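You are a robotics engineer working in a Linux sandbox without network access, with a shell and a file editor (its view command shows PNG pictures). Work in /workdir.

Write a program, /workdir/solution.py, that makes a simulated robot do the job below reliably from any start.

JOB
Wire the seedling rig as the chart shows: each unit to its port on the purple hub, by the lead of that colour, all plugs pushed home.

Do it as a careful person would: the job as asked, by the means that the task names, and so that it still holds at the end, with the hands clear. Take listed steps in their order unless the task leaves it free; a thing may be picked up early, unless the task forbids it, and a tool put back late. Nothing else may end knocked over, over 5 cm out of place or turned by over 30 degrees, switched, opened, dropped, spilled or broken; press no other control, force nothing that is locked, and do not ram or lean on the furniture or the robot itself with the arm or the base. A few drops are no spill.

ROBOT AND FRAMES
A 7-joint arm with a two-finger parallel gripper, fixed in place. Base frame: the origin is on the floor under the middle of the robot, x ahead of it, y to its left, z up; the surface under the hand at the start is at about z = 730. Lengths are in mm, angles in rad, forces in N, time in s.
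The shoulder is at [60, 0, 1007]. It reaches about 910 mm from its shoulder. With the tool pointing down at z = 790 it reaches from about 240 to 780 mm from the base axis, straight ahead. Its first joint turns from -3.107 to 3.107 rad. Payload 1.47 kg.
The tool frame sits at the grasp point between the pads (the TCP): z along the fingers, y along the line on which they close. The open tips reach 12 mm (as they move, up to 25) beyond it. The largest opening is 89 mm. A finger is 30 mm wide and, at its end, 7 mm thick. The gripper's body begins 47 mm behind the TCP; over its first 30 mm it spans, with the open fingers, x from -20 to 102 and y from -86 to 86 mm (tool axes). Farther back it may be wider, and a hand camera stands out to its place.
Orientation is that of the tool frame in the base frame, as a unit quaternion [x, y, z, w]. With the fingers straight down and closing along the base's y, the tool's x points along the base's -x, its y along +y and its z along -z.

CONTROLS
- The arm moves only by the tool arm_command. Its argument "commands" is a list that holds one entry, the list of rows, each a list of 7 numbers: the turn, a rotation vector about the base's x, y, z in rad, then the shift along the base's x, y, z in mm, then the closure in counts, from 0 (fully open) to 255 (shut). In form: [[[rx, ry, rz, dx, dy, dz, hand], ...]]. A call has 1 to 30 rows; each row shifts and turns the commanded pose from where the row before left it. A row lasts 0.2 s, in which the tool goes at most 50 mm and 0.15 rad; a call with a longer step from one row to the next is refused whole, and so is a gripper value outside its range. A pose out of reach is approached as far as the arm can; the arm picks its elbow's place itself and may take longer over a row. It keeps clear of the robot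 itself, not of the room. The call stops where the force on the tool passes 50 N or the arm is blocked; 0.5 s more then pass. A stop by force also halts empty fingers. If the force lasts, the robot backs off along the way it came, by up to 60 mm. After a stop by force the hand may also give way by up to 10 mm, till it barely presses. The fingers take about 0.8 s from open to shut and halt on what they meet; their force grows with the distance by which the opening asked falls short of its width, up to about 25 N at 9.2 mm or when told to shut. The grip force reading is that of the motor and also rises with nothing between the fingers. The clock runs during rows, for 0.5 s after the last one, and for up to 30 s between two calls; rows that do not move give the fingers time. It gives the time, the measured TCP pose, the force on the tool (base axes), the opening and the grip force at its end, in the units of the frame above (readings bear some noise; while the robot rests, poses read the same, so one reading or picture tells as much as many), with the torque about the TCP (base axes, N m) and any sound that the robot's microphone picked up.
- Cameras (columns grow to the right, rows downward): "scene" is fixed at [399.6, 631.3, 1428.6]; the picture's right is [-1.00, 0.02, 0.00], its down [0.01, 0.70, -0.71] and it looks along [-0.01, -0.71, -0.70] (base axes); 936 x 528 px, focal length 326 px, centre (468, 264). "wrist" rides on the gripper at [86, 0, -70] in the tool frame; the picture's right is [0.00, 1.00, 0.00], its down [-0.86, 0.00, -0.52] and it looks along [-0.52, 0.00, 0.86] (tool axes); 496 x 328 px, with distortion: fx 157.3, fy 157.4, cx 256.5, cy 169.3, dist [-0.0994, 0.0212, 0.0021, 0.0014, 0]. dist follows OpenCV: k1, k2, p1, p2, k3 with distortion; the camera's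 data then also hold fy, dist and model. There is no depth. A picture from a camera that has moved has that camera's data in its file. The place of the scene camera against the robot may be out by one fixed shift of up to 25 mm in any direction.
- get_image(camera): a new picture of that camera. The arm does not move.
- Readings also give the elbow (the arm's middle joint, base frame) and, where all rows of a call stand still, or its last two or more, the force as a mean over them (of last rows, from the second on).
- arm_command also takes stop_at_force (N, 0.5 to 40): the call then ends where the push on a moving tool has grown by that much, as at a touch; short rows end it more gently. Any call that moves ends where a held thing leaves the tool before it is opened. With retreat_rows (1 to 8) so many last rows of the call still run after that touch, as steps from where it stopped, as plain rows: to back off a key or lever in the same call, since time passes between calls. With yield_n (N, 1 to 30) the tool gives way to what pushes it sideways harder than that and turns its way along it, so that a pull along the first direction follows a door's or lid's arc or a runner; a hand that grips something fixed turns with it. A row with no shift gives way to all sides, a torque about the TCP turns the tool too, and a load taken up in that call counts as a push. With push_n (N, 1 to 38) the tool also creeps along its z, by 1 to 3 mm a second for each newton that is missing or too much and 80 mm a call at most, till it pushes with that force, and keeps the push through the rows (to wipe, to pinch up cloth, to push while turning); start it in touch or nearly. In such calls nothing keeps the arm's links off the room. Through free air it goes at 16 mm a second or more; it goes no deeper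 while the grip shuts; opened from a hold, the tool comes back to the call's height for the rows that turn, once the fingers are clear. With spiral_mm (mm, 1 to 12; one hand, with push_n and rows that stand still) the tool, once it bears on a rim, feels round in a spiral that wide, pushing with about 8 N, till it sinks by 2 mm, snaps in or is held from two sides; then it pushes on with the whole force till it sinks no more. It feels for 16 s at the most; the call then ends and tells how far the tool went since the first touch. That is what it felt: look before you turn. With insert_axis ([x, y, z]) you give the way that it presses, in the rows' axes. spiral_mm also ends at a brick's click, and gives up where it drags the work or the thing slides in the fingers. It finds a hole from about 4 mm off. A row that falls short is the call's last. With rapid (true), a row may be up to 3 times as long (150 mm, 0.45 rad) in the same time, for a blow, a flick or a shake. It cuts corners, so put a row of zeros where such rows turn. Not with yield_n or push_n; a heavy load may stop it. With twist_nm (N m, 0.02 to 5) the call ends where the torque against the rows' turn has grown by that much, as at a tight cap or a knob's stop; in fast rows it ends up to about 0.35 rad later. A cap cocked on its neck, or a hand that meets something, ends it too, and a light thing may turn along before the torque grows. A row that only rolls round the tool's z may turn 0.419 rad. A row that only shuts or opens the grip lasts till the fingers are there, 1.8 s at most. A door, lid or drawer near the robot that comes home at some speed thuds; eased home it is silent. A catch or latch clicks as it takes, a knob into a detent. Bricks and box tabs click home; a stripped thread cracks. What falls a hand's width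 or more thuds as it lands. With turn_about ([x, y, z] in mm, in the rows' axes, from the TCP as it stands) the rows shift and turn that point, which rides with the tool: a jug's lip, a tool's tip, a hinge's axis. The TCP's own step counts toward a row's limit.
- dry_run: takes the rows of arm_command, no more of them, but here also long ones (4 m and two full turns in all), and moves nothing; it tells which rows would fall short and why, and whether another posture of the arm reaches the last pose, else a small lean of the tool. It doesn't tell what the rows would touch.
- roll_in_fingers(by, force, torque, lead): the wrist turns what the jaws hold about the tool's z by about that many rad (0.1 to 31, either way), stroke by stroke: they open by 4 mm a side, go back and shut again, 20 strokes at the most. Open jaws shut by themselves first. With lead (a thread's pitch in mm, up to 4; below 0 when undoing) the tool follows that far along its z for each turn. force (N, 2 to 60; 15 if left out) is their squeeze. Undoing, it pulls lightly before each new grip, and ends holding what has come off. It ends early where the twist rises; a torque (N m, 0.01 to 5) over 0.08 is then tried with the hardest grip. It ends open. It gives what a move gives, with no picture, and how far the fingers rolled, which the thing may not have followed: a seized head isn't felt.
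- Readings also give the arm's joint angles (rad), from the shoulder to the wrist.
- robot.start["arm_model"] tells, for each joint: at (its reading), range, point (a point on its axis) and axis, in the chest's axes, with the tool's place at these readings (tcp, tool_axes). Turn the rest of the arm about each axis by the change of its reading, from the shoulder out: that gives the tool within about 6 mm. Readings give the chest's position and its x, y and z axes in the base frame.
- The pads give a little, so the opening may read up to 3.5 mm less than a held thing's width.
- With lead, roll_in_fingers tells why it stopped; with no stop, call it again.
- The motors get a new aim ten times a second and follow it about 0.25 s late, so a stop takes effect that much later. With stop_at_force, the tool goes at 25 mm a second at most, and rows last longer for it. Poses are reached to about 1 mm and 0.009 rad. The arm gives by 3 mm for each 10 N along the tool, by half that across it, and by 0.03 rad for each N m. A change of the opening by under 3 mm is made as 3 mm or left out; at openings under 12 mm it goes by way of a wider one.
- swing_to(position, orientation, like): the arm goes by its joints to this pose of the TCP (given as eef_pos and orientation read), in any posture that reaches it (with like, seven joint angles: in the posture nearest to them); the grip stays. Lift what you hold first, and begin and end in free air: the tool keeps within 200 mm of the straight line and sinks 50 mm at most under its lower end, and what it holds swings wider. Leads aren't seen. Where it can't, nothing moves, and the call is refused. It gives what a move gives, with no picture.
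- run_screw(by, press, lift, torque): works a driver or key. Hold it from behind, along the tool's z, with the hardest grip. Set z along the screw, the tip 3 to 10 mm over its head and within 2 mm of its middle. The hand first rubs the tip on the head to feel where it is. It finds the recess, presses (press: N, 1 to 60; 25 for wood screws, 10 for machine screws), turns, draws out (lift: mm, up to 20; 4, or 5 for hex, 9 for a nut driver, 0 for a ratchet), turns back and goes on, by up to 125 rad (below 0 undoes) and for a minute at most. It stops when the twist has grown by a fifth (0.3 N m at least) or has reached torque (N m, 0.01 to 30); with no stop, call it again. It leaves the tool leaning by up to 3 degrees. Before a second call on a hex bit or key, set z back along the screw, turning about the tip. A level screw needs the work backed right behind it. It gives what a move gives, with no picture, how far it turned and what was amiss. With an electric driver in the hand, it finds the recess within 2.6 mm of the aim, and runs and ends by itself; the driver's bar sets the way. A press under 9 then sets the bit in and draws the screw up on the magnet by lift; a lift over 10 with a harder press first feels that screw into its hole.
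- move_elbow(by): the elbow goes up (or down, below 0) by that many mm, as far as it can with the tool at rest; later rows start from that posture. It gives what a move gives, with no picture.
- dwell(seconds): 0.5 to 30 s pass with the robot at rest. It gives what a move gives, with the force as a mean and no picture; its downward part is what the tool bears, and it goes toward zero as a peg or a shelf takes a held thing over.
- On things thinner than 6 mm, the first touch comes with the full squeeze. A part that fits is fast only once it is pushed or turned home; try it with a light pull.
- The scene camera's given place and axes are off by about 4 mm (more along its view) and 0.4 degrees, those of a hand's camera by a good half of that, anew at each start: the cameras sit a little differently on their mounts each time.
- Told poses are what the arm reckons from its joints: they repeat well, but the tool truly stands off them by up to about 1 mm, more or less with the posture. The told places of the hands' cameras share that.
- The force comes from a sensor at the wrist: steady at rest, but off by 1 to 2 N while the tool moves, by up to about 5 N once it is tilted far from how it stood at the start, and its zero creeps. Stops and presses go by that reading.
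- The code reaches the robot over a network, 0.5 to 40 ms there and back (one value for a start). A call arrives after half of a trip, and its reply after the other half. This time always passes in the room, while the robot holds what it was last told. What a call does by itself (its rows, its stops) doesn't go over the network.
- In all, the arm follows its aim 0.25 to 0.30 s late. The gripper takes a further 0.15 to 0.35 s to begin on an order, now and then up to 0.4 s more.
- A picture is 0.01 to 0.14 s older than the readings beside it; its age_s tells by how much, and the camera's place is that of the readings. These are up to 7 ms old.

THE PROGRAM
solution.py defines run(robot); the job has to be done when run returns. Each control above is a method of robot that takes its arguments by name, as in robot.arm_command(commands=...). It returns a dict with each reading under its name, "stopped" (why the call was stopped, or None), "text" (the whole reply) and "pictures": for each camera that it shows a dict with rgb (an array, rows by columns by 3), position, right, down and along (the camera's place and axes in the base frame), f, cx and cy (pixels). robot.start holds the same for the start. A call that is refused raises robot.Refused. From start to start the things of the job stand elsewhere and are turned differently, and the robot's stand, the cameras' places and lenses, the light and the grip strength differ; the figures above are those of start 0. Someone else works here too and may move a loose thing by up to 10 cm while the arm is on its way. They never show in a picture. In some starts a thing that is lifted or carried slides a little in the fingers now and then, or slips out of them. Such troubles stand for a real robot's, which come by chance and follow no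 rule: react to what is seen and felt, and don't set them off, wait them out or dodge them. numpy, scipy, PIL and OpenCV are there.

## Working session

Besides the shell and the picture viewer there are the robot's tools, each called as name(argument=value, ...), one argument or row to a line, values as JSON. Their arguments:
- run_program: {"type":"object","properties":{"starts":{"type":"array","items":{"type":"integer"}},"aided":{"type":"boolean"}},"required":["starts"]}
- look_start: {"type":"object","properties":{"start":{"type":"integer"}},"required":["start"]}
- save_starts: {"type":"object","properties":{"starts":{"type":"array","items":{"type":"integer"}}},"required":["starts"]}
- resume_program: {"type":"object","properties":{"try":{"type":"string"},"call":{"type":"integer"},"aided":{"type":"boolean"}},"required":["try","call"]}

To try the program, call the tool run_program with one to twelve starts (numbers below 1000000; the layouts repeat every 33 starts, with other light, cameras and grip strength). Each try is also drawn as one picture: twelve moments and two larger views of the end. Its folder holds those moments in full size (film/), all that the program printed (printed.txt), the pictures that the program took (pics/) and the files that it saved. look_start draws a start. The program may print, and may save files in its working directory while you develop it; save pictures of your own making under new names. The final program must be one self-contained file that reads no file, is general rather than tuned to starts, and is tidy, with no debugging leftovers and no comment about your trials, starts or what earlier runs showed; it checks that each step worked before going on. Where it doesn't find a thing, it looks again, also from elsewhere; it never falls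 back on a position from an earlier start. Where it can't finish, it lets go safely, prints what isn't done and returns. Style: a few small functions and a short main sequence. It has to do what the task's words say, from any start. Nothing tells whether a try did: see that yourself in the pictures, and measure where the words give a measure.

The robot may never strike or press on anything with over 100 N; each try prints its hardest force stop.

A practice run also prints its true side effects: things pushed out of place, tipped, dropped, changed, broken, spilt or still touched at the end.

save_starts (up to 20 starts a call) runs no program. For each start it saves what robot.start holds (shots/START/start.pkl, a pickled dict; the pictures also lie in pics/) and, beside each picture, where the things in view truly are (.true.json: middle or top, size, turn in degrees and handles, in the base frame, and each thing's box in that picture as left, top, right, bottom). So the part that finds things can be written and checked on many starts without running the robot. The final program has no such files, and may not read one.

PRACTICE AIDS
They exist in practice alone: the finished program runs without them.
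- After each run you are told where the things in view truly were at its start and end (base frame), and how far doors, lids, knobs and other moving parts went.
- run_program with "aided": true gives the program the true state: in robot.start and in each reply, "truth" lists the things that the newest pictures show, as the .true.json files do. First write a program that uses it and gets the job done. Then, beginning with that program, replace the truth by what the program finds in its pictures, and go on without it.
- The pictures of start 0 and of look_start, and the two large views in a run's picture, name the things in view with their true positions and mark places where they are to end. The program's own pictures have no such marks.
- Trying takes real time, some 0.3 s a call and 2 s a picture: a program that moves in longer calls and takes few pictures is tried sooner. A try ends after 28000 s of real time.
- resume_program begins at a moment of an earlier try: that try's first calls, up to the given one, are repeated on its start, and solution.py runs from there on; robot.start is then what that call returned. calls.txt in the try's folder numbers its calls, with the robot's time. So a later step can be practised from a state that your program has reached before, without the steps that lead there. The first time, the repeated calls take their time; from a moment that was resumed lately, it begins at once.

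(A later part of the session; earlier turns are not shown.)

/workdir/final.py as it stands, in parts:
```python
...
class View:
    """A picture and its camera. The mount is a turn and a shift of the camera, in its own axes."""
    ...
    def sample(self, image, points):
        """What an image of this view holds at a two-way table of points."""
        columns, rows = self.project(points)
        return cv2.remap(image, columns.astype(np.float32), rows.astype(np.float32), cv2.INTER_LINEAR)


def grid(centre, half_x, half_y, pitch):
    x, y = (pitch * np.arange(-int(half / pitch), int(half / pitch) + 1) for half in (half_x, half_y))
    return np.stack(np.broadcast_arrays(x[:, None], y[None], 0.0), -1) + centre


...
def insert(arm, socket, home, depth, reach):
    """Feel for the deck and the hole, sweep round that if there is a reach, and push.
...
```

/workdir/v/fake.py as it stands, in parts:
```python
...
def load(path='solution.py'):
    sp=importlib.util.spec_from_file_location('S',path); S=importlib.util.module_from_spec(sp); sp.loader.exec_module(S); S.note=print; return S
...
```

```bash
cd /workdir && cat src/30_rig.py src/40_see.py src/dev.py; cat v/bad.sh v/sum.sh v/lg.sh v/t16.py v/t13.py v/mk.py
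```

```text
class View:
    """A picture and its camera. The mount is a turn and a shift of the camera, in its own axes."""

    def __init__(self, picture, origin, frame, mount):
        self.picture, self.rgb = picture, np.asarray(picture["rgb"], np.float32)
        axes = frame.T @ np.column_stack([picture[name] for name in ("right", "down", "along")])
        self.place = (np.array(picture["position"]) - origin) @ frame + axes @ mount[3:]
        self.axes = axes @ turn(mount[:3])

    def project(self, points):
        """The column and the row at which each point shows."""
        lens, seen = self.picture, (points - self.place) @ self.axes
        depth = np.maximum(seen[..., 2], 1e-3)
        x, y = np.clip(seen[..., 0] / depth, -9, 9), np.clip(seen[..., 1] / depth, -9, 9)
        k1, k2, p1, p2, k3 = lens.get("dist", np.zeros(5))
        r = x * x + y * y
        scale = 1 + r * (k1 + r * (k2 + r * k3))
        return (lens["cx"] + lens["f"] * (x * scale + 2 * p1 * x * y + p2 * (r + 2 * x * x)),
                lens["cy"] + lens.get("fy", lens["f"]) * (y * scale + 2 * p2 * x * y + p1 * (r + 2 * y * y)))

    def sample(self, image, points):
        """What an image of this view holds at a two-way table of points."""
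        columns, rows = self.project(points)
        return cv2.remap(image, columns.astype(np.float32), rows.astype(np.float32), cv2.INTER_LINEAR)


def grid(centre, half_x, half_y, pitch):
    x, y = (pitch * np.arange(-int(half / pitch), int(half / pitch) + 1) for half in (half_x, half_y))
    return np.stack(np.broadcast_arrays(x[:, None], y[None], 0.0), -1) + centre


def shades(rgb):
    """Red over green, blue over green and lightness, as logarithms."""
    red, green, blue = np.moveaxis(np.log(rgb + 8), -1, 0)
    return np.stack([red - green, blue - green, (red + green + blue) / 3], -1)


def evenly(mask):
    return (mask / mask.sum()).astype(np.float32)


def spot_rig(picture):
    """The (score, origin, yaw) of the best match for the purple hub with its ports and the units behind."""
    view, points = View(picture, BENCH_Z * UP, np.eye(3), np.zeros(6)), grid([400, 100, DECK], 500, 700, 4)
    red, green, blue = np.moveaxis(np.log(view.sample(view.rgb, points) + 12), -1, 0)
    purple = np.clip((np.minimum(blue - green, 2 * (red - green)) - 0.05) / 0.2, 0, 1)
    light = (red + green + blue) / 3
    light = np.clip((light - cv2.GaussianBlur(light, (0, 0), 5)) / 0.4, -1, 1)
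    best = (0.0, None, None)
    for yaw in np.radians(np.arange(-90, 120, 2)):
        x, y, _ = np.moveaxis(grid([0, 0, 0], 220, 220, 4) @ turn(yaw * UP), -1, 0)
        to_port = np.hypot(x, np.min([np.abs(y - port[1]) for port in PORTS.values()], 0))
        units = (np.abs(x - 97) < 30) & (np.min([np.abs(y - unit[1]) for unit in UNITS.values()], 0) < 22)
        hub, inner, outer = ((np.abs(x + 9) < 27 + rim) & (np.abs(y) < 140 + rim) for rim in (0, 14, 32))
        hub, ports = hub & (to_port > 15), evenly(to_port < 11)
        score = (cv2.filter2D(purple, -1, evenly(hub) - evenly(outer & ~inner) - ports / 2)
                 + cv2.filter2D(light, -1, (ports - evenly(hub & (x > -12)) + evenly(units)) / 2))
        if score.max() > best[0]:
            best = (score.max(), points.reshape(-1, 3)[score.argmax()] + (BENCH_Z - DECK) * UP, yaw)
    return best


def find_rig(arm):
    """Put the arm's frame roughly on the rig: a match counts once a look from above it agrees."""
    score, origin, yaw = max(map(spot_rig, arm.robot.start["pictures"].values()), key=lambda match: match[0])
    for bearing in (0.4, 1.0, -0.3, 0.7, 0.1, 1.4):
        if score < 0.6:
            origin, yaw = BENCH_Z * UP + 450 * toward(bearing), bearing
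        arm.set_frame(origin, yaw)
        score, origin, yaw = spot_rig(look_at(arm, (-60, 0), 350, (0, 0.5, -0.5)).picture)
        if score > 0.6 and np.linalg.norm(origin - arm.origin) < 30:
            arm.set_frame(origin, yaw)
            return
    raise Trouble("the rig was not found")


def spot_holes(view, radius):
    """Each socket whose dark hole shows within a radius of its place, with the hole's pixel."""
    for socket in SOCKETS.values():
        points = grid(socket, radius + 12, radius + 12, 0.4)
        grey = np.log(view.sample(view.rgb, points).mean(2) + 8)
        dark = cv2.GaussianBlur(grey, (0, 0), 1.5 / 0.4)
        ring = np.min([np.roll(dark, (int(15 * np.cos(a)), int(15 * np.sin(a))), (0, 1))
                       for a in np.arange(8) * np.pi / 4], 0)
        depth = np.where(np.linalg.norm(points - socket, axis=2) < radius, ring - dark, 0)
        if depth.max() > 0.12:
            weight = np.maximum(depth - 0.6 * depth.max(), 0)
            yield socket, np.array(view.project(np.tensordot(weight, points, 2) / weight.sum()))


def measure_rig(arm):
    """Fit the rig's place and the hand camera's mount to the sockets, seen from all sides."""
    pictures = []
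    for y, heading in ((0, 0.0), (90, 1.3), (90, 2.6), (-90, -1.3), (-90, -2.6)):
        try:
            pictures.append(look_at(arm, (45, y), 240, heading + np.array([0, -0.3, 0.3])).picture)
        except Trouble:
            continue
    origin, yaw = arm.origin, arm.chain.yaw

    def views(fit):
        return [View(picture, origin + fit[:3], turn((yaw + fit[3]) * UP), fit[4:]) for picture in pictures]

    def misses(fit, holes):
        return np.concatenate([np.array(view.project(socket)) - pixel
                               for view, found in zip(views(fit), holes) for socket, pixel in found])

    fit, spread = np.zeros(10), np.array([30, 30, 0.5, 0.1, 0.01, 0.01, 0.01, 4, 4, 4])
    for radius in (12, 12, 5, 3):
        holes = [list(spot_holes(view, radius)) for view in views(fit)]
        if sum(map(len, holes)) < 12:
            raise Trouble("too few sockets show")
        fit = least_squares(lambda f: np.r_[misses(f, holes) / 0.3, f / spread], fit, loss="soft_l1", x_scale=spread).x
    note("calib", len(pictures), sum(map(len, holes)), np.round(fit, 4).tolist(), np.percentile(np.abs(misses(fit, holes)), [50, 90]).round(2))  # DEV
    if np.median(np.abs(misses(fit, holes))) > 0.6:
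        raise Trouble("the sockets don't fit the rig")
    bench = views(fit)[0].sample(pictures[0]["rgb"], grid([-90, 0, 0], 25, 250, 4))
    arm.mount, arm.tint = fit[4:], np.median(shades(np.float32(bench[bench.any(2)])), 0)
    arm.set_frame(origin + fit[:3], yaw + fit[3])


class Sight:
    """A picture of the hand camera, read for leads."""

    def __init__(self, arm, view):
        self.view, self.hand = view, (arm.place, arm.axes, arm.width)
        seen = shades(view.rgb) - arm.tint
        around = cv2.medianBlur(np.uint8(np.clip(128 + 50 * seen, 0, 255)), 23) / 50 - 128 / 50
        self.clutter = np.float32(np.clip(np.linalg.norm((seen - around) * (1, 1, 0.6), axis=2) / 0.12 - 1, 0, 1))
        self.vivid = {name: np.clip((seen[..., :2] @ hue / np.dot(hue, hue) - floor) / (1 - floor), 0, 1.1)
                      for name, (*hue, floor) in HUES.items()}
        self.vivid["green"] *= self.vivid["blue"] < 0.2
        grey = 0.4 * self.vivid.pop("grey")
        self.maps = dict(self.vivid, white=grey + 1.8 * seen[..., 2], black=grey - 0.8 * seen[..., 2])

    def shows(self, points):
        """Which points lie in the picture and not behind the hand."""
        place, axes, width = self.hand
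        eye, rays = (self.view.place - place) @ axes, (points - self.view.place) @ axes
        shows = self.view.sample(np.ones_like(self.view.rgb[..., 0]), points) > 0.99
        for x in (HALF_PAD + 2, 0, -HALF_PAD):
            _, y, z = np.moveaxis(eye + rays * ((x - eye[0]) / np.minimum(rays[..., :1], -1e-3)), -1, 0)
            off = np.abs(y) - width / 2
            shows &= ~((z < TIP + 3) & (off > -2) & (off < 16 + 0.75 * (TIP - z)) | (z < -38) & (np.abs(y) < 90))
        return shows

    def behind(self, place, socket):
        """Whether a place shows behind a plug that stands in a socket."""
        ray, eye = place - self.view.place, self.view.place
        return any(np.linalg.norm(eye + ray * (z - eye[2]) / ray[2] - (*socket[:2], z)) < 14 for z in (45, 55, 65))

    def mess(self, place, heading, ahead, aside):
        """How much (0 to 1) of some strips of bench about a place is covered, or can't be seen."""
        points = np.array([[place + a * toward(heading) + b * toward(heading + np.pi / 2) for a in ahead] for b in aside])
        points[..., 2] -= 3
        return np.where(self.shows(points), self.view.sample(self.clutter, points), 0.1).mean()

    def read(self, colour, points):
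        """How much the points look like a lead (1 above the bench), and which of them tell."""
        others = np.max([image for name, image in self.vivid.items() if name != colour], 0)
        seen, other = (self.view.sample(np.float32(image), points) for image in (self.maps[colour], others))
        return seen, self.shows(points) & (other < (0.2 if colour in ("white", "black") else 0.3 + seen))

    def match(self, colour, places, ways, bare=False):
        """How well (up to 1) a plug, or a bare cord, fits with its middle at each place and pointing along each way."""
        ahead, aside, _ = grid([-6, 0, 0], 27, 12, 1.5).reshape(-1, 3).T
        half = np.interp(ahead, (-BODY / 2 - RELIEF, -BODY / 2 - 1, -BODY / 2 + 1), (2.2, 4.2, RADIUS))
        inside = CORD - np.abs(aside) if bare else np.minimum(half - np.abs(aside), BODY / 2 - ahead)
        shape = np.clip(0.5 + inside / 2.5, 0, 1)
        across = np.cross(ways, places - self.view.place)
        across /= np.linalg.norm(across, axis=1)[:, None]
        points = places[:, None] + ahead[:, None] * ways[:, None] + aside[:, None] * across[:, None]
        seen, tells = self.read(colour, points)
        weight = tells * np.where((ahead > BODY / 2 + 1) & (np.abs(aside) < 3.5), 0.1, 1.0) + 1e-6
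        weight /= weight.sum(1, keepdims=True)
        seen, model = (part - (weight * part).sum(1, keepdims=True) for part in (seen, shape))
        both, own = (weight * seen * model).sum(1), (weight * model * model).sum(1) + 1e-6
        likeness = both / np.sqrt(own * ((weight * seen * seen).sum(1) + 1e-6))
        body = (np.abs(ahead) < BODY / 2 + 3) & (np.abs(aside) < RADIUS)
        return likeness * np.clip(both / own / 0.6, 0, 1) * np.clip(tells[:, body].mean(1) / 0.8, 0, 1)

    def best_of(self, colour, place, step, headings):
        trials = list(itertools.product(grid(place, step, step, step).reshape(-1, 3), headings))
        scores = self.match(colour, np.array([spot for spot, _ in trials]), np.array([toward(h) for _, h in trials]))
        return Plug(*trials[scores.argmax()], scores.max())

    def fit(self, colour, place):
        """The lying plug that fits best near a place."""
        rough, fits = self.best_of(colour, place, 3.0, np.arange(20) * np.pi / 10), []
        for plug in (rough, rough._replace(heading=rough.heading + np.pi)):
            for step in (3.0, 3.0, 1.5, 1.5, 0.8, 0.4):
                plug = self.best_of(colour, plug.place, step, wrap(plug.heading + step * np.array([0, -0.05, 0.05])))
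            fits.append(plug)
        plug = max(fits, key=lambda plug: plug.score)
        spine = plug.place + np.linspace(-30, 20, 11)[None, :, None] * toward(plug.heading)
        return plug._replace(score=plug.score * (0.5 + 0.5 * self.shows(spine).mean()))

    def peaks(self, colour, centre, reach, width):
        """Where within reach of a centre something of a lead's colour and about a width lies, plainest first."""
        points = grid(centre, reach + 20, reach + 20, 2)
        points[..., 2] = ground(points) + width / 2
        seen, tells = self.read(colour, points)
        blur = lambda image, by: cv2.GaussianBlur(np.float32(image), (0, 0), by * width / 12)
        bump = blur(seen * tells, 2.2) / (blur(tells, 2.2) + 0.02) - blur(seen * tells, 7) / (blur(tells, 7) + 0.02)
        x, y, _ = np.moveaxis(points, -1, 0)
        bump *= tells & (x > -200) & (x < 155) & (np.abs(y - 20) < 580) & (np.hypot(x - centre[0], y - centre[1]) < reach)
        peaks = (bump == cv2.dilate(bump, np.ones((7, 7)))) & (bump > 0.15) & (ground(points, 10) < DECK)
        return points[peaks][np.argsort(-bump[peaks])]

    def plugs(self, colour, centre, reach):
        """The plugs of a lead that lie within reach of a centre, best first."""
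        found, peaks = [], self.peaks(colour, centre, reach, 2 * RADIUS)[:10]
        for plug in sorted((self.fit(colour, place) for place in peaks), key=lambda plug: -plug.score):
            if plug.score > 0.82 and all(np.linalg.norm(plug.place - other.place) > 11 for other in found):
                found.append(plug)
        return found

    def cords(self, colour, centre, reach):
        """Stretches of a lead's cord that lie by themselves, each as a plug that would lie on it, best first."""
        found, headings = [], np.arange(24) * np.pi / 12
        for place in self.peaks(colour, centre, reach, 2 * CORD)[:60]:
            scores = self.match(colour, np.tile(place, (24, 1)), np.array([toward(h) for h in headings]), True)
            place, heading = place + (RADIUS - CORD) * UP, headings[scores.argmax()]
            score = scores.max() - self.mess(place, heading, range(-15, 16, 3), (-16, -9, 9, 16))
            if scores.max() > 0.55 and score > 0.3:
                found += [Plug(place, wrap(heading + by), score) for by in (0, np.pi)]
        return sorted(found, key=lambda cord: -cord.score)
import pickle, time, traceback
LOG = []
T0 = time.time()
def note(*a):
    with open("log.txt", "a") as f:
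        print(*a, file=f)
def fmt(p):
    return f"({p.place[0]:.1f},{p.place[1]:.1f},{p.place[2]:.0f} h{p.heading:.2f} s{p.score:.2f})"
class Spy:
    def __init__(s, robot):
        s.r = robot; s.start = robot.start; s.Refused = robot.Refused; s.n = 0; s.truth = robot.start.get("truth"); s.last = robot.start
    def __getattr__(s, name):
        def call(**k):
            s.n += 1
            if time.time() - T0 > 3600: raise RuntimeError("dev time cap")
            try:
                r = getattr(s.r, name)(**k)
            except s.Refused as e:
                note(f"  #{s.n} {name} REFUSED", e); raise
            s.truth = r.get("truth", s.truth)
            if name == "get_image":
                LOG.append(dict(n=s.n, cam=k["camera"], pic=r["pictures"][k["camera"]], truth=r.get("truth"), state={a: b for a, b in s.last.items() if a not in ("pictures", "truth")}))
                note(f"  #{s.n} pic {k['camera']} {len(LOG)-1}", r.get("heard", ""))
            elif name != "dry_run":
                s.last = r
                opts = {a: b for a, b in k.items() if a not in ("commands", "position", "orientation", "like")}
                note(f"  #{s.n} {name[:5]}", len(k["commands"][0]) if "commands" in k else "", opts or "", "t", r["clock"], "real", round(time.time() - T0), r["eef_pos"], "F", r.get("mean force", r["ft_force"]), "w", r["grip_width"], "q", [round(v, 2) for v in r["joint angles"]], r.get("heard", ""), (r["stopped"] or "")[:110])
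                if r.get("heard") or (r["stopped"] and "stop_at_force" not in k): note(f"EVENT #{s.n}", r.get("heard", ""), (r["stopped"] or "")[:160])
            return r
        return call
def truth_near(arm, colour, place):
    out = []
    for t in arm.robot.truth or []:
        if t["name"].endswith((colour or "") + " plug"):
            c = (np.array(t["centre"]) - arm.origin) @ arm.frame
            out.append((np.linalg.norm(c - place), f"true({c[0]:.1f},{c[1]:.1f},{c[2]:.1f} h{wrap(np.radians(t.get('yaw', 0) + 90) - arm.chain.yaw):.2f} tilt{t.get('tilt')})"))
    return min(out)[1] if out and min(out)[0] < 70 else ""
def plugs_of(arm, colour=""):
    return [(t["name"].split()[0], (np.array(t["centre"]) - arm.origin) @ arm.frame, wrap(np.radians(t.get('yaw', 0) + 90) - arm.chain.yaw), t.get("tilt", 0))
            for t in arm.robot.truth or [] if t["name"].endswith(colour + " plug")]
def truth_all(arm, colour):
    return " ".join(f"T({c[0]:.0f},{c[1]:.0f},{c[2]:.0f} t{t})" for _, c, h, t in plugs_of(arm, colour) if t > 10 or c[2] > 56)
def truth_high(arm):
    return " ".join(f"{n}({c[0]:.0f},{c[1]:.0f},{c[2]:.0f} t{t})" for n, c, h, t in plugs_of(arm) if c[2] > 12 and (t > 10 or c[2] > 58 or c[2] < 45))
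def truth_held(arm, home, depth):
    name = min(SOCKETS, key=lambda n: np.linalg.norm(SOCKETS[n][:2] - home[:2]))
    want = SOCKETS[name] + (arm.place - home[:3]) + ((BODY + RELIEF + depth) / 2 - depth) * UP
    for n, c, h, t in plugs_of(arm):
        if np.linalg.norm(c - want) < 20:
            e = c - want
            return f"err(a{e @ toward(home[3]):.1f} b{e @ toward(home[3] + np.pi / 2):.1f} z{e[2]:.1f} tilt{t} dir{wrap(h - home[3]):.1f})"
    return ""
ARMS = []
_init = Arm.__init__
def _new(self, robot):
    _init(self, robot); ARMS.append(self)
Arm.__init__ = _new
_run = run
def run(robot):
    spy = Spy(robot)
    try:
        _run(spy)
    except Exception:
        note(traceback.format_exc()); print("EXC")
    arm = ARMS[0]
    pickle.dump(dict(log=LOG, origin=arm.origin, frame=arm.frame, mount=arm.mount, tint=arm.tint), open("data.pkl", "wb"))
#!/bin/bash
# only the attempts that were not clean
for r in "$@"; do echo "== $r"; v/sum.sh $r | awk '{n=gsub(/\|/,"|")} NF&&(/sweep|rock|T:|MEND|DRAG|DRAW|EXC|LOST|thud|stopped|press/ || n>1){print}' | sed -E 's/err\(a([-0-9.]+) b[-0-9.]+ z[-0-9.]+ (tilt[0-9]+) dir[-0-9.]+\)/\2/g; s/\[#[0-9]+ /[/g; s/ m0\.0 / /; s/regrip /rg/g; s/nudge /n/g; s/( s0){3,}/ s0+/g' | cut -c1-${W:-420}; done
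#!/bin/bash
# one line per attempt
grep -v "^  #" /workdir/runs/$1/log.txt | awk '
/^(PLAN|SHIFT|DRAW|MEND|DRAG)/{flush(); gsub(/\.[0-9],/,","); gsub(/ s[01]\.[0-9]*\)/,")"); gsub(/,6 h/," h"); sub(/PLAN /,""); sub(/lean /,"L"); sub(/mess /,"m"); sub(/ land /," @"); printf "\n%s", $0; next}
/^tap/{nt++; next}
/^push/{np++; gsub(/[][,]/,""); lf=$NF; F=$9; next}
/^hover/{flush(); $1="";$3="";$4=""; gsub(/  +/," "); printf " |%s", $0; next}
/^deck/{printf " d%s", $2; nt=0; sw=0; next}
/^(TROUBLE|LOST)/{flush(); $2=""; sub(/TROUBLE /,"T:"); printf " %s", substr($0,1,34); next}
/^rock/{nr++; next}
/^snap/{flush(); printf " j%s", $2; next}
/^sweep/{flush(); if(!sw) printf " sweep%s", $2; sw=1; if($NF=="True") printf "!"; next}
/^(regrip|cord|higher)/{flush(); printf " %s %s", $1, $2; next}
/^Traceback/{printf " EXC"}
/^press/{flush(); printf " press w%s", $3; next}
/^EVENT/{flush(); printf " [%s %s]", $2, $3; next}
/^search/{flush(); if ($0 ~ /\[\]/) printf " s0"; next}
function flush(){ if(nr) printf " rock%d", nr; nr=0; if(nt) printf " t%d", nt; if(np) printf " p%d(%s,F%s)", np, lf, F; nt=0; np=0}
END{flush(); print ""}'
#!/bin/bash
# condensed log: v/lg.sh run [pattern]
awk '/^  #/{n=$1; next} /^push/{gsub(/[][,]/,""); np++; lp=sprintf("(%d pushes, left %s F %s)",np,$NF,$9); p=1; next} /^tap/{gsub(/[][,]/,""); t=t sprintf("%.1f ",-$4); p=1; next} {if(p){print "   taps " t lp; t="";lp="";np=0}; p=0; print n, substr($0,1,150)}' /workdir/runs/$1/log.txt | grep -v "${2:-XXXX}"
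import sys,re,glob,numpy as np
rows={}
for run in sorted(glob.glob(f'/workdir/runs/{sys.argv[1]}_start*')):
    want=None
    for l in open(run+'/log.txt'):
        w=l.split()
        if l.startswith('PLAN') and float(w[-1])!=0: want=(w[1],w[2],float(w[-1]),'')
        elif l.startswith('DRAW') and w[-1]=='True': want=(w[2],w[3],float(w[4]),'re')
        elif l.startswith('TROUBLE'): want=None
        elif l.startswith('hang') and want: hang=[float(x) for x in re.search(r'\[(.*?)\]',l)[1].split(',')]
        elif l.startswith('search') and want and w[1]==want[0]:
            m=re.search(r'T\((-?\d+),(-?\d+),(\d+)',l) or re.search(r"\['\((-?\d+)\.\d,(-?\d+)\.\d,(\d+)",l)
            if m: rows.setdefault((want[1],want[2],want[3]),[]).append(f"({m[1]},{m[2]}|{hang[0]:.0f})"); want=None
for k in sorted(rows): print(k,' '.join(rows[k]))
import pickle,sys,re,numpy as np,glob,collections
sys.path.insert(0,'/workdir')
import final as S
np.set_printoptions(precision=2,suppress=True,linewidth=150)
rng=np.random.default_rng(0); cnt=collections.Counter()
for s in (0,3,7,14,24,31,1,5):
    st=pickle.load(open(f'shots/{s}/start.pkl','rb')); d=pickle.load(open(f'runs/013_start{s}/data.pkl','rb'))
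    class R: start=st
    a=S.Arm(R); a.origin,a.frame=d['origin'],d['frame']; a.chain=S.Chain(st,a.origin,a.frame); c=a.chain
    qs=[eval(m) for m in re.findall(r' q (\[[^]]*\])',open(f'runs/013_start{s}/log.txt').read())]
    qs=np.array(qs); tcp,tool=c.forward(qs)[:2]; keep=np.flatnonzero(tcp[:,2]>140); keep=np.r_[keep[-3:],rng.choice(keep,12)]
    targets=[]
    for spot in S.Job.TOUR[:5]:
        pose=S.aloft(S.pose_with(np.array([86.0,0,-70]),np.array([*spot,250.]),0,0.2)); f=S.best_posture(a,pose)
        if f: targets.append((pose,f[1]))
    for i in keep:
        ax=tool[i]; pose=np.array([*tcp[i],np.arctan2(ax[0,1],-ax[1,1]),np.arctan2(ax[2,0],-ax[2,2])])
        for t in targets:
            r=next(S.routes(c,((pose,qs[i]),t)),None); cnt[None if r is None else (r[0],len(r[1]))]+=1
            if r is None: print(s,qs[i],pose)
print(cnt)
# mk.py RUN CLOSURE exp.py : solution.py for resume_program
import pickle,sys,glob,numpy as np
run,closure,exp=sys.argv[1:4]
D=pickle.load(open(f'/workdir/runs/{run}/data.pkl','rb'))
st=pickle.load(open(f"/workdir/shots/{int(run.split('start')[1])%33}/start.pkl",'rb'))
parts=[open(f).read().strip('\n') for f in sorted(glob.glob('/workdir/src/[0-9]*.py'))]
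yaw=float(np.arctan2(D['frame'][1,0],D['frame'][0,0]))
tail=f'''
def run(robot):
    spy = Spy(robot)
    spy.start = dict(robot.start)
    spy.start.setdefault("arm_model", {st['arm_model']!r}); spy.start.setdefault("chest position", {st['chest position']!r})
    arm = Arm(spy)
    arm.set_frame(np.array({D['origin'].tolist()!r}), {yaw!r})
    arm.mount, arm.tint, arm.closure = np.array({D['mount'].tolist()!r}), np.array({np.array(D['tint']).tolist()!r}), {closure}
    try:
        experiment(arm)
    except Exception:
        note(traceback.format_exc()); print(traceback.format_exc()[-600:])
    pickle.dump(dict(log=LOG, origin=arm.origin, frame=arm.frame, mount=arm.mount, tint=arm.tint), open("data.pkl", "wb"))
def seat(arm, name):
    t = arm.robot.get_image(camera="scene")["truth"]
    return [(n, np.round(c - SOCKETS[name], 1).tolist(), tl) for n, c, h, tl in plugs_of(arm) if np.linalg.norm((c - SOCKETS[name])[:2]) < 12]
'''
open('/workdir/solution.py','w').write('\n\n\n'.join(parts+[open('/workdir/src/dev.py').read(),tail,open(exp).read()]))
```

```bash
cd /workdir && python3 v/t16.py 021 | tail -40; ls runs | tail -15; ls runs/021_start1
```

```text
('A', -150.0, '') (-108,-53|-191) (-118,-97|-192) (-96,-100|-191) (-174,-89|-191) (-139,-103|-163) (-106,-91|-192) (-120,-125|-192) (-129,-106|-191) (-106,-63|-192) (-143,-194|-192)
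('A', -150.0, 're') (-153,-93|-160)
('B', -194.0, '') (-143,-253|-193) (-131,-253|-190) (-67,-153|-167) (-129,-204|-190) (-99,-227|-164) (-105,-269|-191) (-130,-259|-191) (-78,-225|-192)
('B', -194.0, 're') (-130,-126|-161) (-177,-174|-160)
('B', 326.0, '') (-150,302|-191) (-63,238|-192) (-147,265|-192)
('C', -238.0, '') (-125,-263|-193) (-136,-251|-164)
('C', -238.0, 're') (-168,-233|-160) (-188,-243|-160)
('C', 282.0, '') (-165,275|-191) (-140,257|-191) (-136,283|-191) (-152,229|-164) (-157,260|-191) (-99,243|-192) (-116,299|-192) (-128,273|-192) (-45,267|-192)
('C', 282.0, 're') (-124,295|-160)
('D', -282.0, '') (-115,-245|-193)
('D', 238.0, '') (-135,298|-191) (-145,291|-192) (-156,195|-191) (-122,270|-163) (-117,249|-164) (-132,300|-165) (-126,302|-164) (-174,126|-163) (-139,167|-164) (-157,192|-192) (-159,273|-164)
('P1', -326.0, '') (-169,-277|-192)
('P1', 194.0, '') (-150,140|-191) (-121,257|-163) (-59,220|-192) (-95,276|-163) (-70,190|-163) (-171,153|-163) (-148,201|-193) (-95,236|-164) (-98,208|-163) (-137,253|-192)
('P1', 194.0, 're') (-172,207|-159) (-127,208|-161)
('P2', -370.0, 're') (-132,-328|-160)
('P2', 150.0, '') (-123,124|-192) (-146,73|-192) (-132,-13|-163) (-126,94|-163) (-109,226|-164) (-96,129|-192) (-137,79|-164) (-134,211|-164) (-97,103|-191) (-64,107|-192) (-141,-8|-164)
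('P2', 150.0, 're') (-97,106|-160)
018_start7
019_start7
020_start7
021_start1
021_start12
021_start13
021_start15
021_start16
021_start17
021_start21
021_start24
021_start3
021_start31
021_start5
021_start7
calls.txt
data.pkl
film
film.png
log.txt
pics
printed.txt
solution.py
```

```bash
cd /workdir && W=600 v/bad.sh 021_start1 021_start3 021_start5 021_start12 021_start15 021_start21 021_start31 021_start17
```

```text
== 021_start1
red SOIL (-125,-260 h-1.35) L58 m0.12 @0 T: something lies under the finger
SHIFT red SOIL (-124,-261 h-1.29) L17 m0.14 T: something lies under the finger LOST 
DRAW OUT red C 282.0 True higher 0.4 [pop] | 16 tilt0 d0.7 t1 p17(5.9,F15.1) [snap] p1(2.1,F9.7) j3.8
red SOIL (-124,294 h1.24) L58 @0 | 19 tilt10 d0.7 rock5 t2 p25(6.3,F15.4) [snap] p1(1.7,F12.2) j4.6 s0+ LOST 
DRAG yellow 30 (-35,-205,18 h2.36) cord 2.3 [thud,] s0+ LOST 
DRAG yellow 41 (-100,262 h0.00) cord 2.3 s0+ LOST 
green B (-134,180 h-3.01) L45 @326.0 | 67 tilt4 d1.2 rock2 t1 p19(6.2,F14.4) [snap] p1(2.5,F9.4) j3.7
white P1 (-99,-235 h2.77) L45 @194.0 | 80  d2.3 rock1 t2 p17(4.5,F20.9) rg12.0 p5(6.5,F8.7) [snap] p1(5.5,F8.5) j0.9
white FAN (-150,140 h2.14) L52 @0 | 83  d2.0 rock7 t1 p32(1.4,F21.1) rg12.0 p19(2.1,F20.2) | 84  d-0.6 t9 sweep12 rock2 t1 p19(6.3,F15.0) [snap] p1(3.4,F0.9) j2.9
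black P2 (-139,429 h2.61) L45 @150.0 | 95 tilt2 d0.3 rock11 t1 p25(6.6,F16.6) [snap] p1(3.8,F13.9) j2.8
black PUMP (-124,125 h2.12) L52 @0 | 98 tilt2 d-0.1 rock1 t1 p15(6.8,F14.4) [snap] p1(2.9,F10.5) j3.9 s0+ LOST  s0+ LOST  s0+ LOST 
== 021_start3
red C (-94,276 h-2.73) L45 @282.0 | 10 tilt1 d0.8 rock7 t1 p24(6.4,F15.4) [snap] p1(1.9,F11.6) j4.5
yellow A (-145,-255 h2.73) L58 @-150.0 | 17 tilt2 d-1.9 t1 p15(5.9,F16.0) [snap] p1(1.6,F10.6) j4.3 s0+ LOST 
DRAW OUT yellow A -150.0 True higher 0.2 [pop] | 22 tilt1 d-0.0 t1 p17(5.9,F14.8) [snap] p1(1.9,F9.1) j4.0
green B (-147,384 h2.44) L58 @-194.0 | 29 tilt1 d-0.4 rock2 t1 p19(7.9,F20.5) rg12.0 p10(3.2,F9.6) [snap] p1(0.7,F10.2) j2.5
green TANK (-128,-258 h-2.01) L52 @0 | 32 tilt2 d0.9 rock7 t1 p24(6.1,F15.0) [snap] p1(1.9,F11.1) j4.2
white P1 (-133,-396 h2.49) L30 @194.0 | 36  d-2.5 rock1 t1 p13(6.2,F15.5) [snap] p1(2.3,F9.1) j3.8
white FAN (-95,236 h2.05) L52 @0 T: something lies under the finger
white FAN (-138,147 h2.01) L52 @0 | 43  d0.6 rock1 t1 p16(6.5,F15.2) [snap] p1(2.4,F11.0) j4.0
blue AIR (-138,164 h1.96) L52 m0.01 @0 | 52 tilt1 d-0.6 rock1 t1 p18(6.0,F16.2) [snap] p1(2.1,F11.5) j4.0
== 021_start5
red C (-96,251 h2.53) L52 @282.0 | 10 tilt1 d0.6 rock7 t1 p23(6.1,F15.5) [snap] p1(2.2,F9.4) j4.0
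white P1 (-40,-338 h2.57) L30 m0.29 @194.0 | 36  d1.7 rock1 t1 p17(5.6,F22.5) rg12.0 p5(5.3,F7.5) [snap] p1(3.9,F7.5) j1.4
white FAN (-137,253 h2.14) L52 @0 | 39  d1.7 rock1 t1 p19(6.3,F21.4) rg12.0 p9(6.2,F13.8) [snap] p1(2.0,F10.5) j4.2
blue D (-51,-449 h-2.16) L58 @238.0 | 43 tilt1 d-0.6 rock2 t1 p19(7.0,F18.2) [snap] p1(1.9,F13.0) j5.0
blue AIR (-158,273 h2.14) L52 @0 | 46 tilt0 d1.6 rock1 t1 p16(6.5,F14.3) [snap] p1(1.8,F9.8) j4.7
black P2 (-146,364 h-3.10) L58 @150.0 | 50 tilt1 d0.9 rock1 t1 p13(6.7,F13.9) [snap] p1(2.7,F9.8) j4.0 s0+ LOST 
DRAW OUT black P2 150.0 True higher -0.1 [pop] | 55 tilt1 d0.8 rock1 t3 p18(4.5,F20.4) rg12.0 p15(5.2,F20.6) | 56 tilt1 d0.3 t5 sweep12!! rock8 t1 p28(5.1,F20.5) rg12.0 p13(6.1,F20.9) | 57 tilt2 d0.3 t2 sweep25 rock12 t5 p35(6.7,F22.0) rg11.5 p14(5.9,F20.8) | 58 tilt4 d3.0 t3 sweep40 t1 p19(5.1,F20.9) rg12.0 p5(6.0,F8.1) [snap] p1(4.4,F8.1) j1.6
black PUMP (-109,113 h1.75) L52 @0 | 63 tilt1 d-0.2 rock3 t1 p20(6.1,F20.5) rg12.0 p10(5.4,F13.5) [snap] p1(1.4,F7.9) j4.0
== 021_start12
green B (-108,325 h-3.01) L58 @-194.0 | 28 tilt1 d-1.0 rock8 t3 p25(6.1,F15.8) [snap] p1(2.1,F10.5) j4.0
green TANK (-143,-250 h-2.20) L52 @0 | 31 tilt2 d1.5 rock1 t1 p20(4.0,F16.9) [snap] p1(2.9,F17.7) j1.1 rg11.9 [pop] | 32 tilt2 d-0.6 t1 sweep12 rock1 t1 p17(6.0,F14.7) [snap] p1(2.1,F10.8) j3.9
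white P1 (-95,-330 h-2.87) L58 m0.18 @194.0 T: something lies under the finger
white P1 (-81,-365 h-2.99) L52 m0.24 @194.0 T: something lies under the finger
white P1 (-129,-241 h2.59) L58 @194.0 | 42  d3.7 rock1 t1 p13(6.5,F15.5) [snap] p1(2.4,F8.9) j4.0
white FAN (-121,257 h2.12) L52 @0 | 45  d1.8 rock1 t1 p15(6.2,F15.0) [snap] p1(1.9,F11.2) j4.3
blue D (-153,-383 h-2.49) L58 @238.0 | 49 tilt2 d0.5 rock8 t3 p24(6.1,F14.2) [snap] p1(2.3,F8.8) j3.9
black P2 (-66,487 h3.01) L30 @150.0 | 56 tilt1 d-0.2 rock1 t3 p12(6.2,F14.3) [snap] p1(3.4,F10.3) j2.8
black PUMP (-146,72 h2.07) L52 @0 | 59 tilt1 d-1.8 rock14 t12 p28(6.8,F14.2) [snap] p1(2.6,F11.5) j4.2
== 021_start15
red C (-146,261 h-2.55) L58 @282.0 | 10 tilt2 d0.7 t1 p15(6.3,F14.8) [snap] p1(2.3,F10.1) j4.0 s0+ LOST 
DRAW OUT red C -238.0 True higher 0.2 [pop] | 14 tilt3 d-2.0 rock8 t2 p23(6.0,F15.0) [snap] p1(2.4,F9.7) j3.6
yellow A (-152,-206 h-3.01) L52 m0.01 @-150.0 | 21 tilt1 d-0.4 t1 p22(3.0,F23.0) rg12.0 p13(5.5,F21.2) | 22 tilt4 d-0.7 t2 sweep12 rock1 t1 p16(6.2,F15.6) [snap] p1(2.2,F11.4) j4.0
yellow LIGHT (-129,-119 h-2.07) L52 @0 | 31 tilt1 d0.8 rock7 t1 p23(5.8,F15.3) [snap] p1(2.0,F11.0) j3.8 s0+ LOST 
white P1 (-61,-315 h2.88) L45 @194.0 | 56  d1.3 rock2 t1 p17(6.8,F20.2) rg12.0 p10(5.1,F15.0) [snap] p1(1.3,F10.2) j3.8
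blue AIR (-121,267 h2.22) L52 @0 | 66 tilt2 d-0.4 t1 p16(5.9,F15.2) [snap] p1(2.1,F9.2) j3.8 s0+ LOST 
DRAG black 77 (-43,164,18 h0.00) cord 0.0 T: the fingers did not shut on the
SHIFT black P2 (-75,159 h-3.11) L17 m0.15 T: the plug doesn't lie where it d
SHIFT black P2 (-77,159 h-2.94) L17 T: the plug doesn't lie where it d LOST  s0+
green B (-121,33 h-2.48) L38 @-194.0 | 100 tilt8 d-0.2 rock3 t2 p17(6.1,F14.4) [snap] p1(2.0,F8.2) j4.1 LOST 
DRAW OUT green B -194.0 True higher 0.1 [pop] | 102 tilt1 d-0.0 t1 p16(6.0,F14.7) [snap] p1(2.1,F7.8) j3.9
black P2 (-78,160 h-2.85) L38 @150.0 T: the plug doesn't lie where it d
SHIFT black P2 (-78,160 h-2.85) L17 T: the plug doesn't lie where it d LOST 
DRAG black 116 (8,170,18 h0.00) cord 0.0 T: the fingers did not shut on the LOST 
black P2 (-79,159 h-2.75) L38 m0.01 @150.0 T: the plug doesn't lie where it d
SHIFT black P2 (-79,158 h-2.75) L17 T: the plug doesn't lie where it d LOST 
DRAG black 137 (2,182,18 h0.00) cord 2.4 LOST 
DRAG black 144 (-82,4 h1.83) cord 12.0 T: the fingers did not shut on the
black P2 (-133,61 h2.36) L38 @-370.0 | 149 tilt3 d-0.4 rock10 t1 p22(6.2,F15.6) [snap] p1(3.3,F13.0) j2.9 s0+ LOST 
DRAW OUT black P2 -370.0 True higher 0.1 [pop] | 154 tilt4 d1.3 t8 p18(5.6,F18.1) [snap] p1(2.9,F9.5) j2.7
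black PUMP (-132,-328 h-0.98) L58 @0 | 157 tilt1 d-0.9 rock1 t3 p15(6.1,F15.4) [snap] p1(2.1,F11.0) j4.0
== 021_start21
red SOIL (-134,-249 h-2.09) L52 @0 | 13 tilt1 d1.4 rock1 t1 p15(6.1,F15.9) [snap] p1(2.2,F10.7) j3.9
yellow A (37,-273 h-2.83) L30 m0.01 @-150.0 | 17 tilt1 d-2.2 rock1 t1 p20(5.9,F21.2) rg11.9 p7(6.5,F14.8) [snap] p1(2.3,F8.4) j4.2
yellow LIGHT (-158,-92 h-2.24) L52 @0 | 24 tilt11 d0.6 rock4 t2 p22(6.0,F15.2) [snap] p1(2.3,F10.6) j3.8
green TANK (-103,-268 h-2.14) L52 m0.19 @0 T: something lies under the finger
green TANK (-133,-150 h-2.22) L52 @0 | 35 tilt12 d2.4 rock5 t4 p22(6.2,F14.8) [snap] p1(2.0,F9.6) j4.2
white P1 (-120,-320 h-2.62) L58 @194.0 | 39  d3.2 rock2 t1 p16(6.6,F16.4) [snap] p1(2.8,F9.6) j3.7
white FAN (-148,201 h1.81) L58 @0 | 42  d2.9 rock3 t2 p24(6.1,F21.2) rg11.9 p18(2.9,F20.3) | 43  d-0.9 t5 sweep12 rock8 t1 p24(6.2,F16.7) [snap] p1(2.3,F10.2) j3.9
black PUMP (-150,112 h2.24) L52 @0 | 59 tilt1 d-2.6 rock9 t7 p24(6.1,F15.9) [snap] p1(2.5,F12.6) j3.6
== 021_start31
red SOIL (-114,298 h2.57) L58 m0.19 @0 T: something lies under the finger
yellow A (-100,-134 h-3.07) L38 @-150.0 | 21 tilt0 d-1.1 rock1 t1 p20(1.8,F21.2) rg12.0 p4(6.6,F7.7) [snap] p1(5.3,F7.7) j1.3
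green B (-145,295 h2.81) L58 @326.0 | 30 tilt4 d0.3 rock1 t1 p21(4.2,F19.3) [snap] p1(-0.9,F13.3) j5.1
white P1 (-156,-226 h-3.07) L58 @194.0 | 39  d1.7 rock1 t1 p12(6.9,F14.0) [snap] p1(2.7,F8.3) j4.2
white FAN (-98,208 h1.79) L52 @0 | 42  d0.5 rock8 t1 p28(2.9,F20.6) rg11.6 p10(4.9,F15.4) [snap] p1(1.2,F10.9) j3.8 s0+
blue AIR (-154,190 h2.29) L52 m0.01 @0 | 55 tilt1 d0.0 rock7 t1 p23(6.1,F15.2) [snap] p1(1.4,F12.1) j4.7
black P2 (-88,442 h-3.09) L30 @150.0 | 59 tilt1 d-0.3 rock10 t1 p23(6.6,F14.7) [snap] p1(3.9,F14.5) j2.7
black PUMP (-118,135 h2.03) L52 @0 | 64 tilt0 d-0.3 rock1 t1 p14(6.3,F15.5) [snap] p1(2.4,F12.1) j4.0
== 021_start17
red C (-130,219 h-2.94) L58 @282.0 | 10 tilt0 d0.5 rock1 t1 p13(6.0,F13.5) [snap] p1(2.9,F7.8) j3.1
red SOIL (-150,228 h2.42) L52 m0.01 @0 | 13 tilt0 d1.6 rock2 t1 p19(6.3,F13.9) [snap] p1(2.2,F9.2) j4.0
white P1 (-85,-316 h-2.66) L52 @194.0 | 37  d2.9 rock1 t1 p15(4.4,F20.2) rg12.0 p7(5.8,F14.0) [snap] p1(3.1,F6.4) j2.7 s0+ LOST 
DRAW OUT white P1 194.0 True higher -0.0 [pop] | 42  d0.1 t28 T: the pin did not find the hole
white P1 (-119,-77 h-1.94) L52 m0.03 @194.0 T: the plug doesn't lie where it d s0+
white P1 (-140,-145 h-2.27) L52 m0.04 @194.0 T: something lies under the finger
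white P1 (-144,-230 h-2.10) L52 m0.07 @194.0 | 56  d4.1 rock2 t4 p16(6.4,F17.8) [snap] p1(3.3,F15.5) j3.1
white FAN (-171,153 h1.67) L58 @0 | 59  d2.1 rock1 t1 p16(6.4,F20.4) rg12.0 p8(4.7,F14.1) [snap] p1(1.1,F7.7) j3.6
black PUMP (-110,227 h1.83) L52 @0 | 73 tilt1 d0.3 rock1 t4 p19(6.3,F20.6) rg12.0 p11(5.3,F14.3) [snap] p1(1.4,F11.1) j3.9
```

```bash
cd /workdir && grep -n "search yellow\|DRAG\|EVENT\|^to \|^cord" runs/021_start1/log.txt | cut -c1-220 | head -50; cat v/show.py
```

```text
115:EVENT #77 snap 
173:EVENT #118 pop 
229:EVENT #150 snap 
331:EVENT #209 snap 
345:search yellow 21 [-114.0, -131.0] [] T(-113,-125,6 t90) T(-117,-140,6 t90)
348:search yellow 22 [-80.0, 300.0] [] T(-113,-125,6 t90) T(-117,-140,6 t90)
351:search yellow 23 [-80.0, -300.0] [] T(-113,-125,6 t90) T(-117,-140,6 t90)
354:search yellow 24 [-90.0, 0.0] [] T(-113,-125,6 t90) T(-117,-140,6 t90)
357:search yellow 25 [60.0, 320.0] [] T(-113,-125,6 t90) T(-117,-140,6 t90)
360:search yellow 26 [60.0, -320.0] [] T(-113,-125,6 t90) T(-117,-140,6 t90)
363:search yellow 27 [-100.0, 160.0] [] T(-113,-125,6 t90) T(-117,-140,6 t90)
366:search yellow 28 [-60.0, 470.0] [] T(-113,-125,6 t90) T(-117,-140,6 t90)
369:search yellow 29 [-60.0, -450.0] [] T(-113,-125,6 t90) T(-117,-140,6 t90)
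373:DRAG yellow 30 (-35.9,-205.0,18 h2.36 s0.74)
381:cord 2.3
383:to [-130.1, 90.3, 28.9, 1.9, 0.3]
387:EVENT #247 thud, thud 
390:search yellow 31 [-130.0, 90.0] [] T(-243,68,-724 t90) T(-255,40,-724 t90)
393:search yellow 32 [-80.0, 300.0] [] T(-243,68,-724 t90) T(-255,40,-724 t90)
396:search yellow 33 [-80.0, -300.0] [] T(-243,68,-724 t90) T(-255,40,-724 t90)
399:search yellow 34 [-90.0, 0.0] [] T(-243,68,-724 t90) T(-255,40,-724 t90)
402:search yellow 35 [60.0, 320.0] [] T(-243,68,-724 t90) T(-255,40,-724 t90)
406:search yellow 36 [60.0, -320.0] [] T(-243,68,-724 t90) T(-255,40,-724 t90)
409:search yellow 37 [-100.0, 160.0] [] T(-243,68,-724 t90) T(-255,40,-724 t90)
412:search yellow 38 [-100.0, -160.0] [] T(-243,68,-724 t90) T(-255,40,-724 t90)
415:search yellow 39 [-60.0, 470.0] [] T(-243,68,-724 t90) T(-255,40,-724 t90)
418:search yellow 40 [-60.0, -450.0] [] T(-243,68,-724 t90) T(-255,40,-724 t90)
422:DRAG yellow 41 (-100.1,262.3,6 h0.00 s0.61)
432:cord 2.3
434:to [-130.0, -60.3, 28.9, -1.7, 0.3]
440:search yellow 42 [-130.0, -60.0] [] T(-243,68,-724 t90) T(-253,40,-724 t90)
443:search yellow 43 [-80.0, 300.0] [] T(-243,68,-724 t90) T(-253,40,-724 t90)
446:search yellow 44 [-80.0, -300.0] [] T(-243,68,-724 t90) T(-253,40,-724 t90)
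449:search yellow 45 [-90.0, 0.0] [] T(-243,68,-724 t90) T(-253,40,-724 t90)
452:search yellow 46 [60.0, 320.0] [] T(-243,68,-724 t90) T(-253,40,-724 t90)
455:search yellow 47 [60.0, -320.0] [] T(-243,68,-724 t90) T(-253,40,-724 t90)
458:search yellow 48 [-100.0, 160.0] [] T(-243,68,-724 t90) T(-253,40,-724 t90)
461:search yellow 49 [-100.0, -160.0] [] T(-243,68,-724 t90) T(-253,40,-724 t90)
464:search yellow 50 [-60.0, 470.0] [] T(-242,68,-724 t90) T(-253,40,-724 t90)
467:search yellow 51 [-60.0, -450.0] [] T(-242,68,-724 t90) T(-253,40,-724 t90)
509:to [-130.3, 179.9, 28.9, -2.8, 0.3]
587:EVENT #383 snap 
614:to [-130.3, -149.9, 28.9, 2.8, 0.3]
634:to [-130.1, -210.3, 28.9, -2.0, 0.3]
655:to [-155.2, -150.2, 28.9, -2.2, 0.3]
750:EVENT #495 snap 
849:EVENT #555 snap 
1100:EVENT #696 snap stopped in row 1: the force on the tool passed its limit at 50 N (the readings are from after the stop); the commanded pose is now the measured one
1172:EVENT #739 snap 
1255:EVENT #790 snap 
import pickle,sys,cv2,numpy as np
run=sys.argv[1]; idx=[int(a) for a in sys.argv[3:]]; cols=int(sys.argv[2])
D=pickle.load(open(f'/workdir/runs/{run}/data.pkl','rb'))
ims=[]
for i in idx or range(len(D['log'])):
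    im=np.ascontiguousarray(D['log'][i]['pic']['rgb'][...,::-1]).astype(np.uint8)
    if im.shape[1]!=496: im=cv2.resize(im,(496,328))
    cv2.putText(im,f"{i} #{D['log'][i]['n']}",(3,14),0,0.5,(255,0,255),1); ims.append(im)
while len(ims)%cols: ims.append(np.zeros_like(ims[0]))
cv2.imwrite('/workdir/v/a.png',np.vstack([np.hstack(ims[i:i+cols]) for i in range(0,len(ims),cols)]))
```

```bash
cd /workdir && cat > v/big.py <<'EOF'
# big.py RUN idx x y [half] : top-down rectified crop around (x,y) -> v/a.png ; several triples allowed with RUN:idx:x:y
import pickle,sys,cv2,numpy as np
sys.path.insert(0,'/workdir')
import final as S
ims=[]
for a in sys.argv[1:]:
    run,i,x,y=a.split(':'); D=pickle.load(open(f'/workdir/runs/{run}/data.pkl','rb'))
    v=S.View(D['log'][int(i)]['pic'],D['origin'],D['frame'],D['mount'])
    pts=S.grid(np.array([float(x),float(y),4]),110,110,0.5)[::-1,::-1]
    im=np.ascontiguousarray(np.clip(v.sample(v.rgb,pts),0,255)[...,::-1]).astype(np.uint8)
    cv2.putText(im,a,(3,14),0,0.5,(255,0,255),1); ims.append(im)
c=min(3,len(ims))
while len(ims)%c: ims.append(np.zeros_like(ims[0]))
cv2.imwrite('/workdir/v/a.png',np.vstack([np.hstack(ims[i:i+c]) for i in range(0,len(ims),c)]))
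EOF
python3 v/big.py 021_start1:21:-114:-131 021_start1:23:-114:-131 021_start1:30:-60:-180 021_start15:77:-70:160 021_start15:116:-70:160 021_start15:137:-70:160
```

```text
(no output)
```

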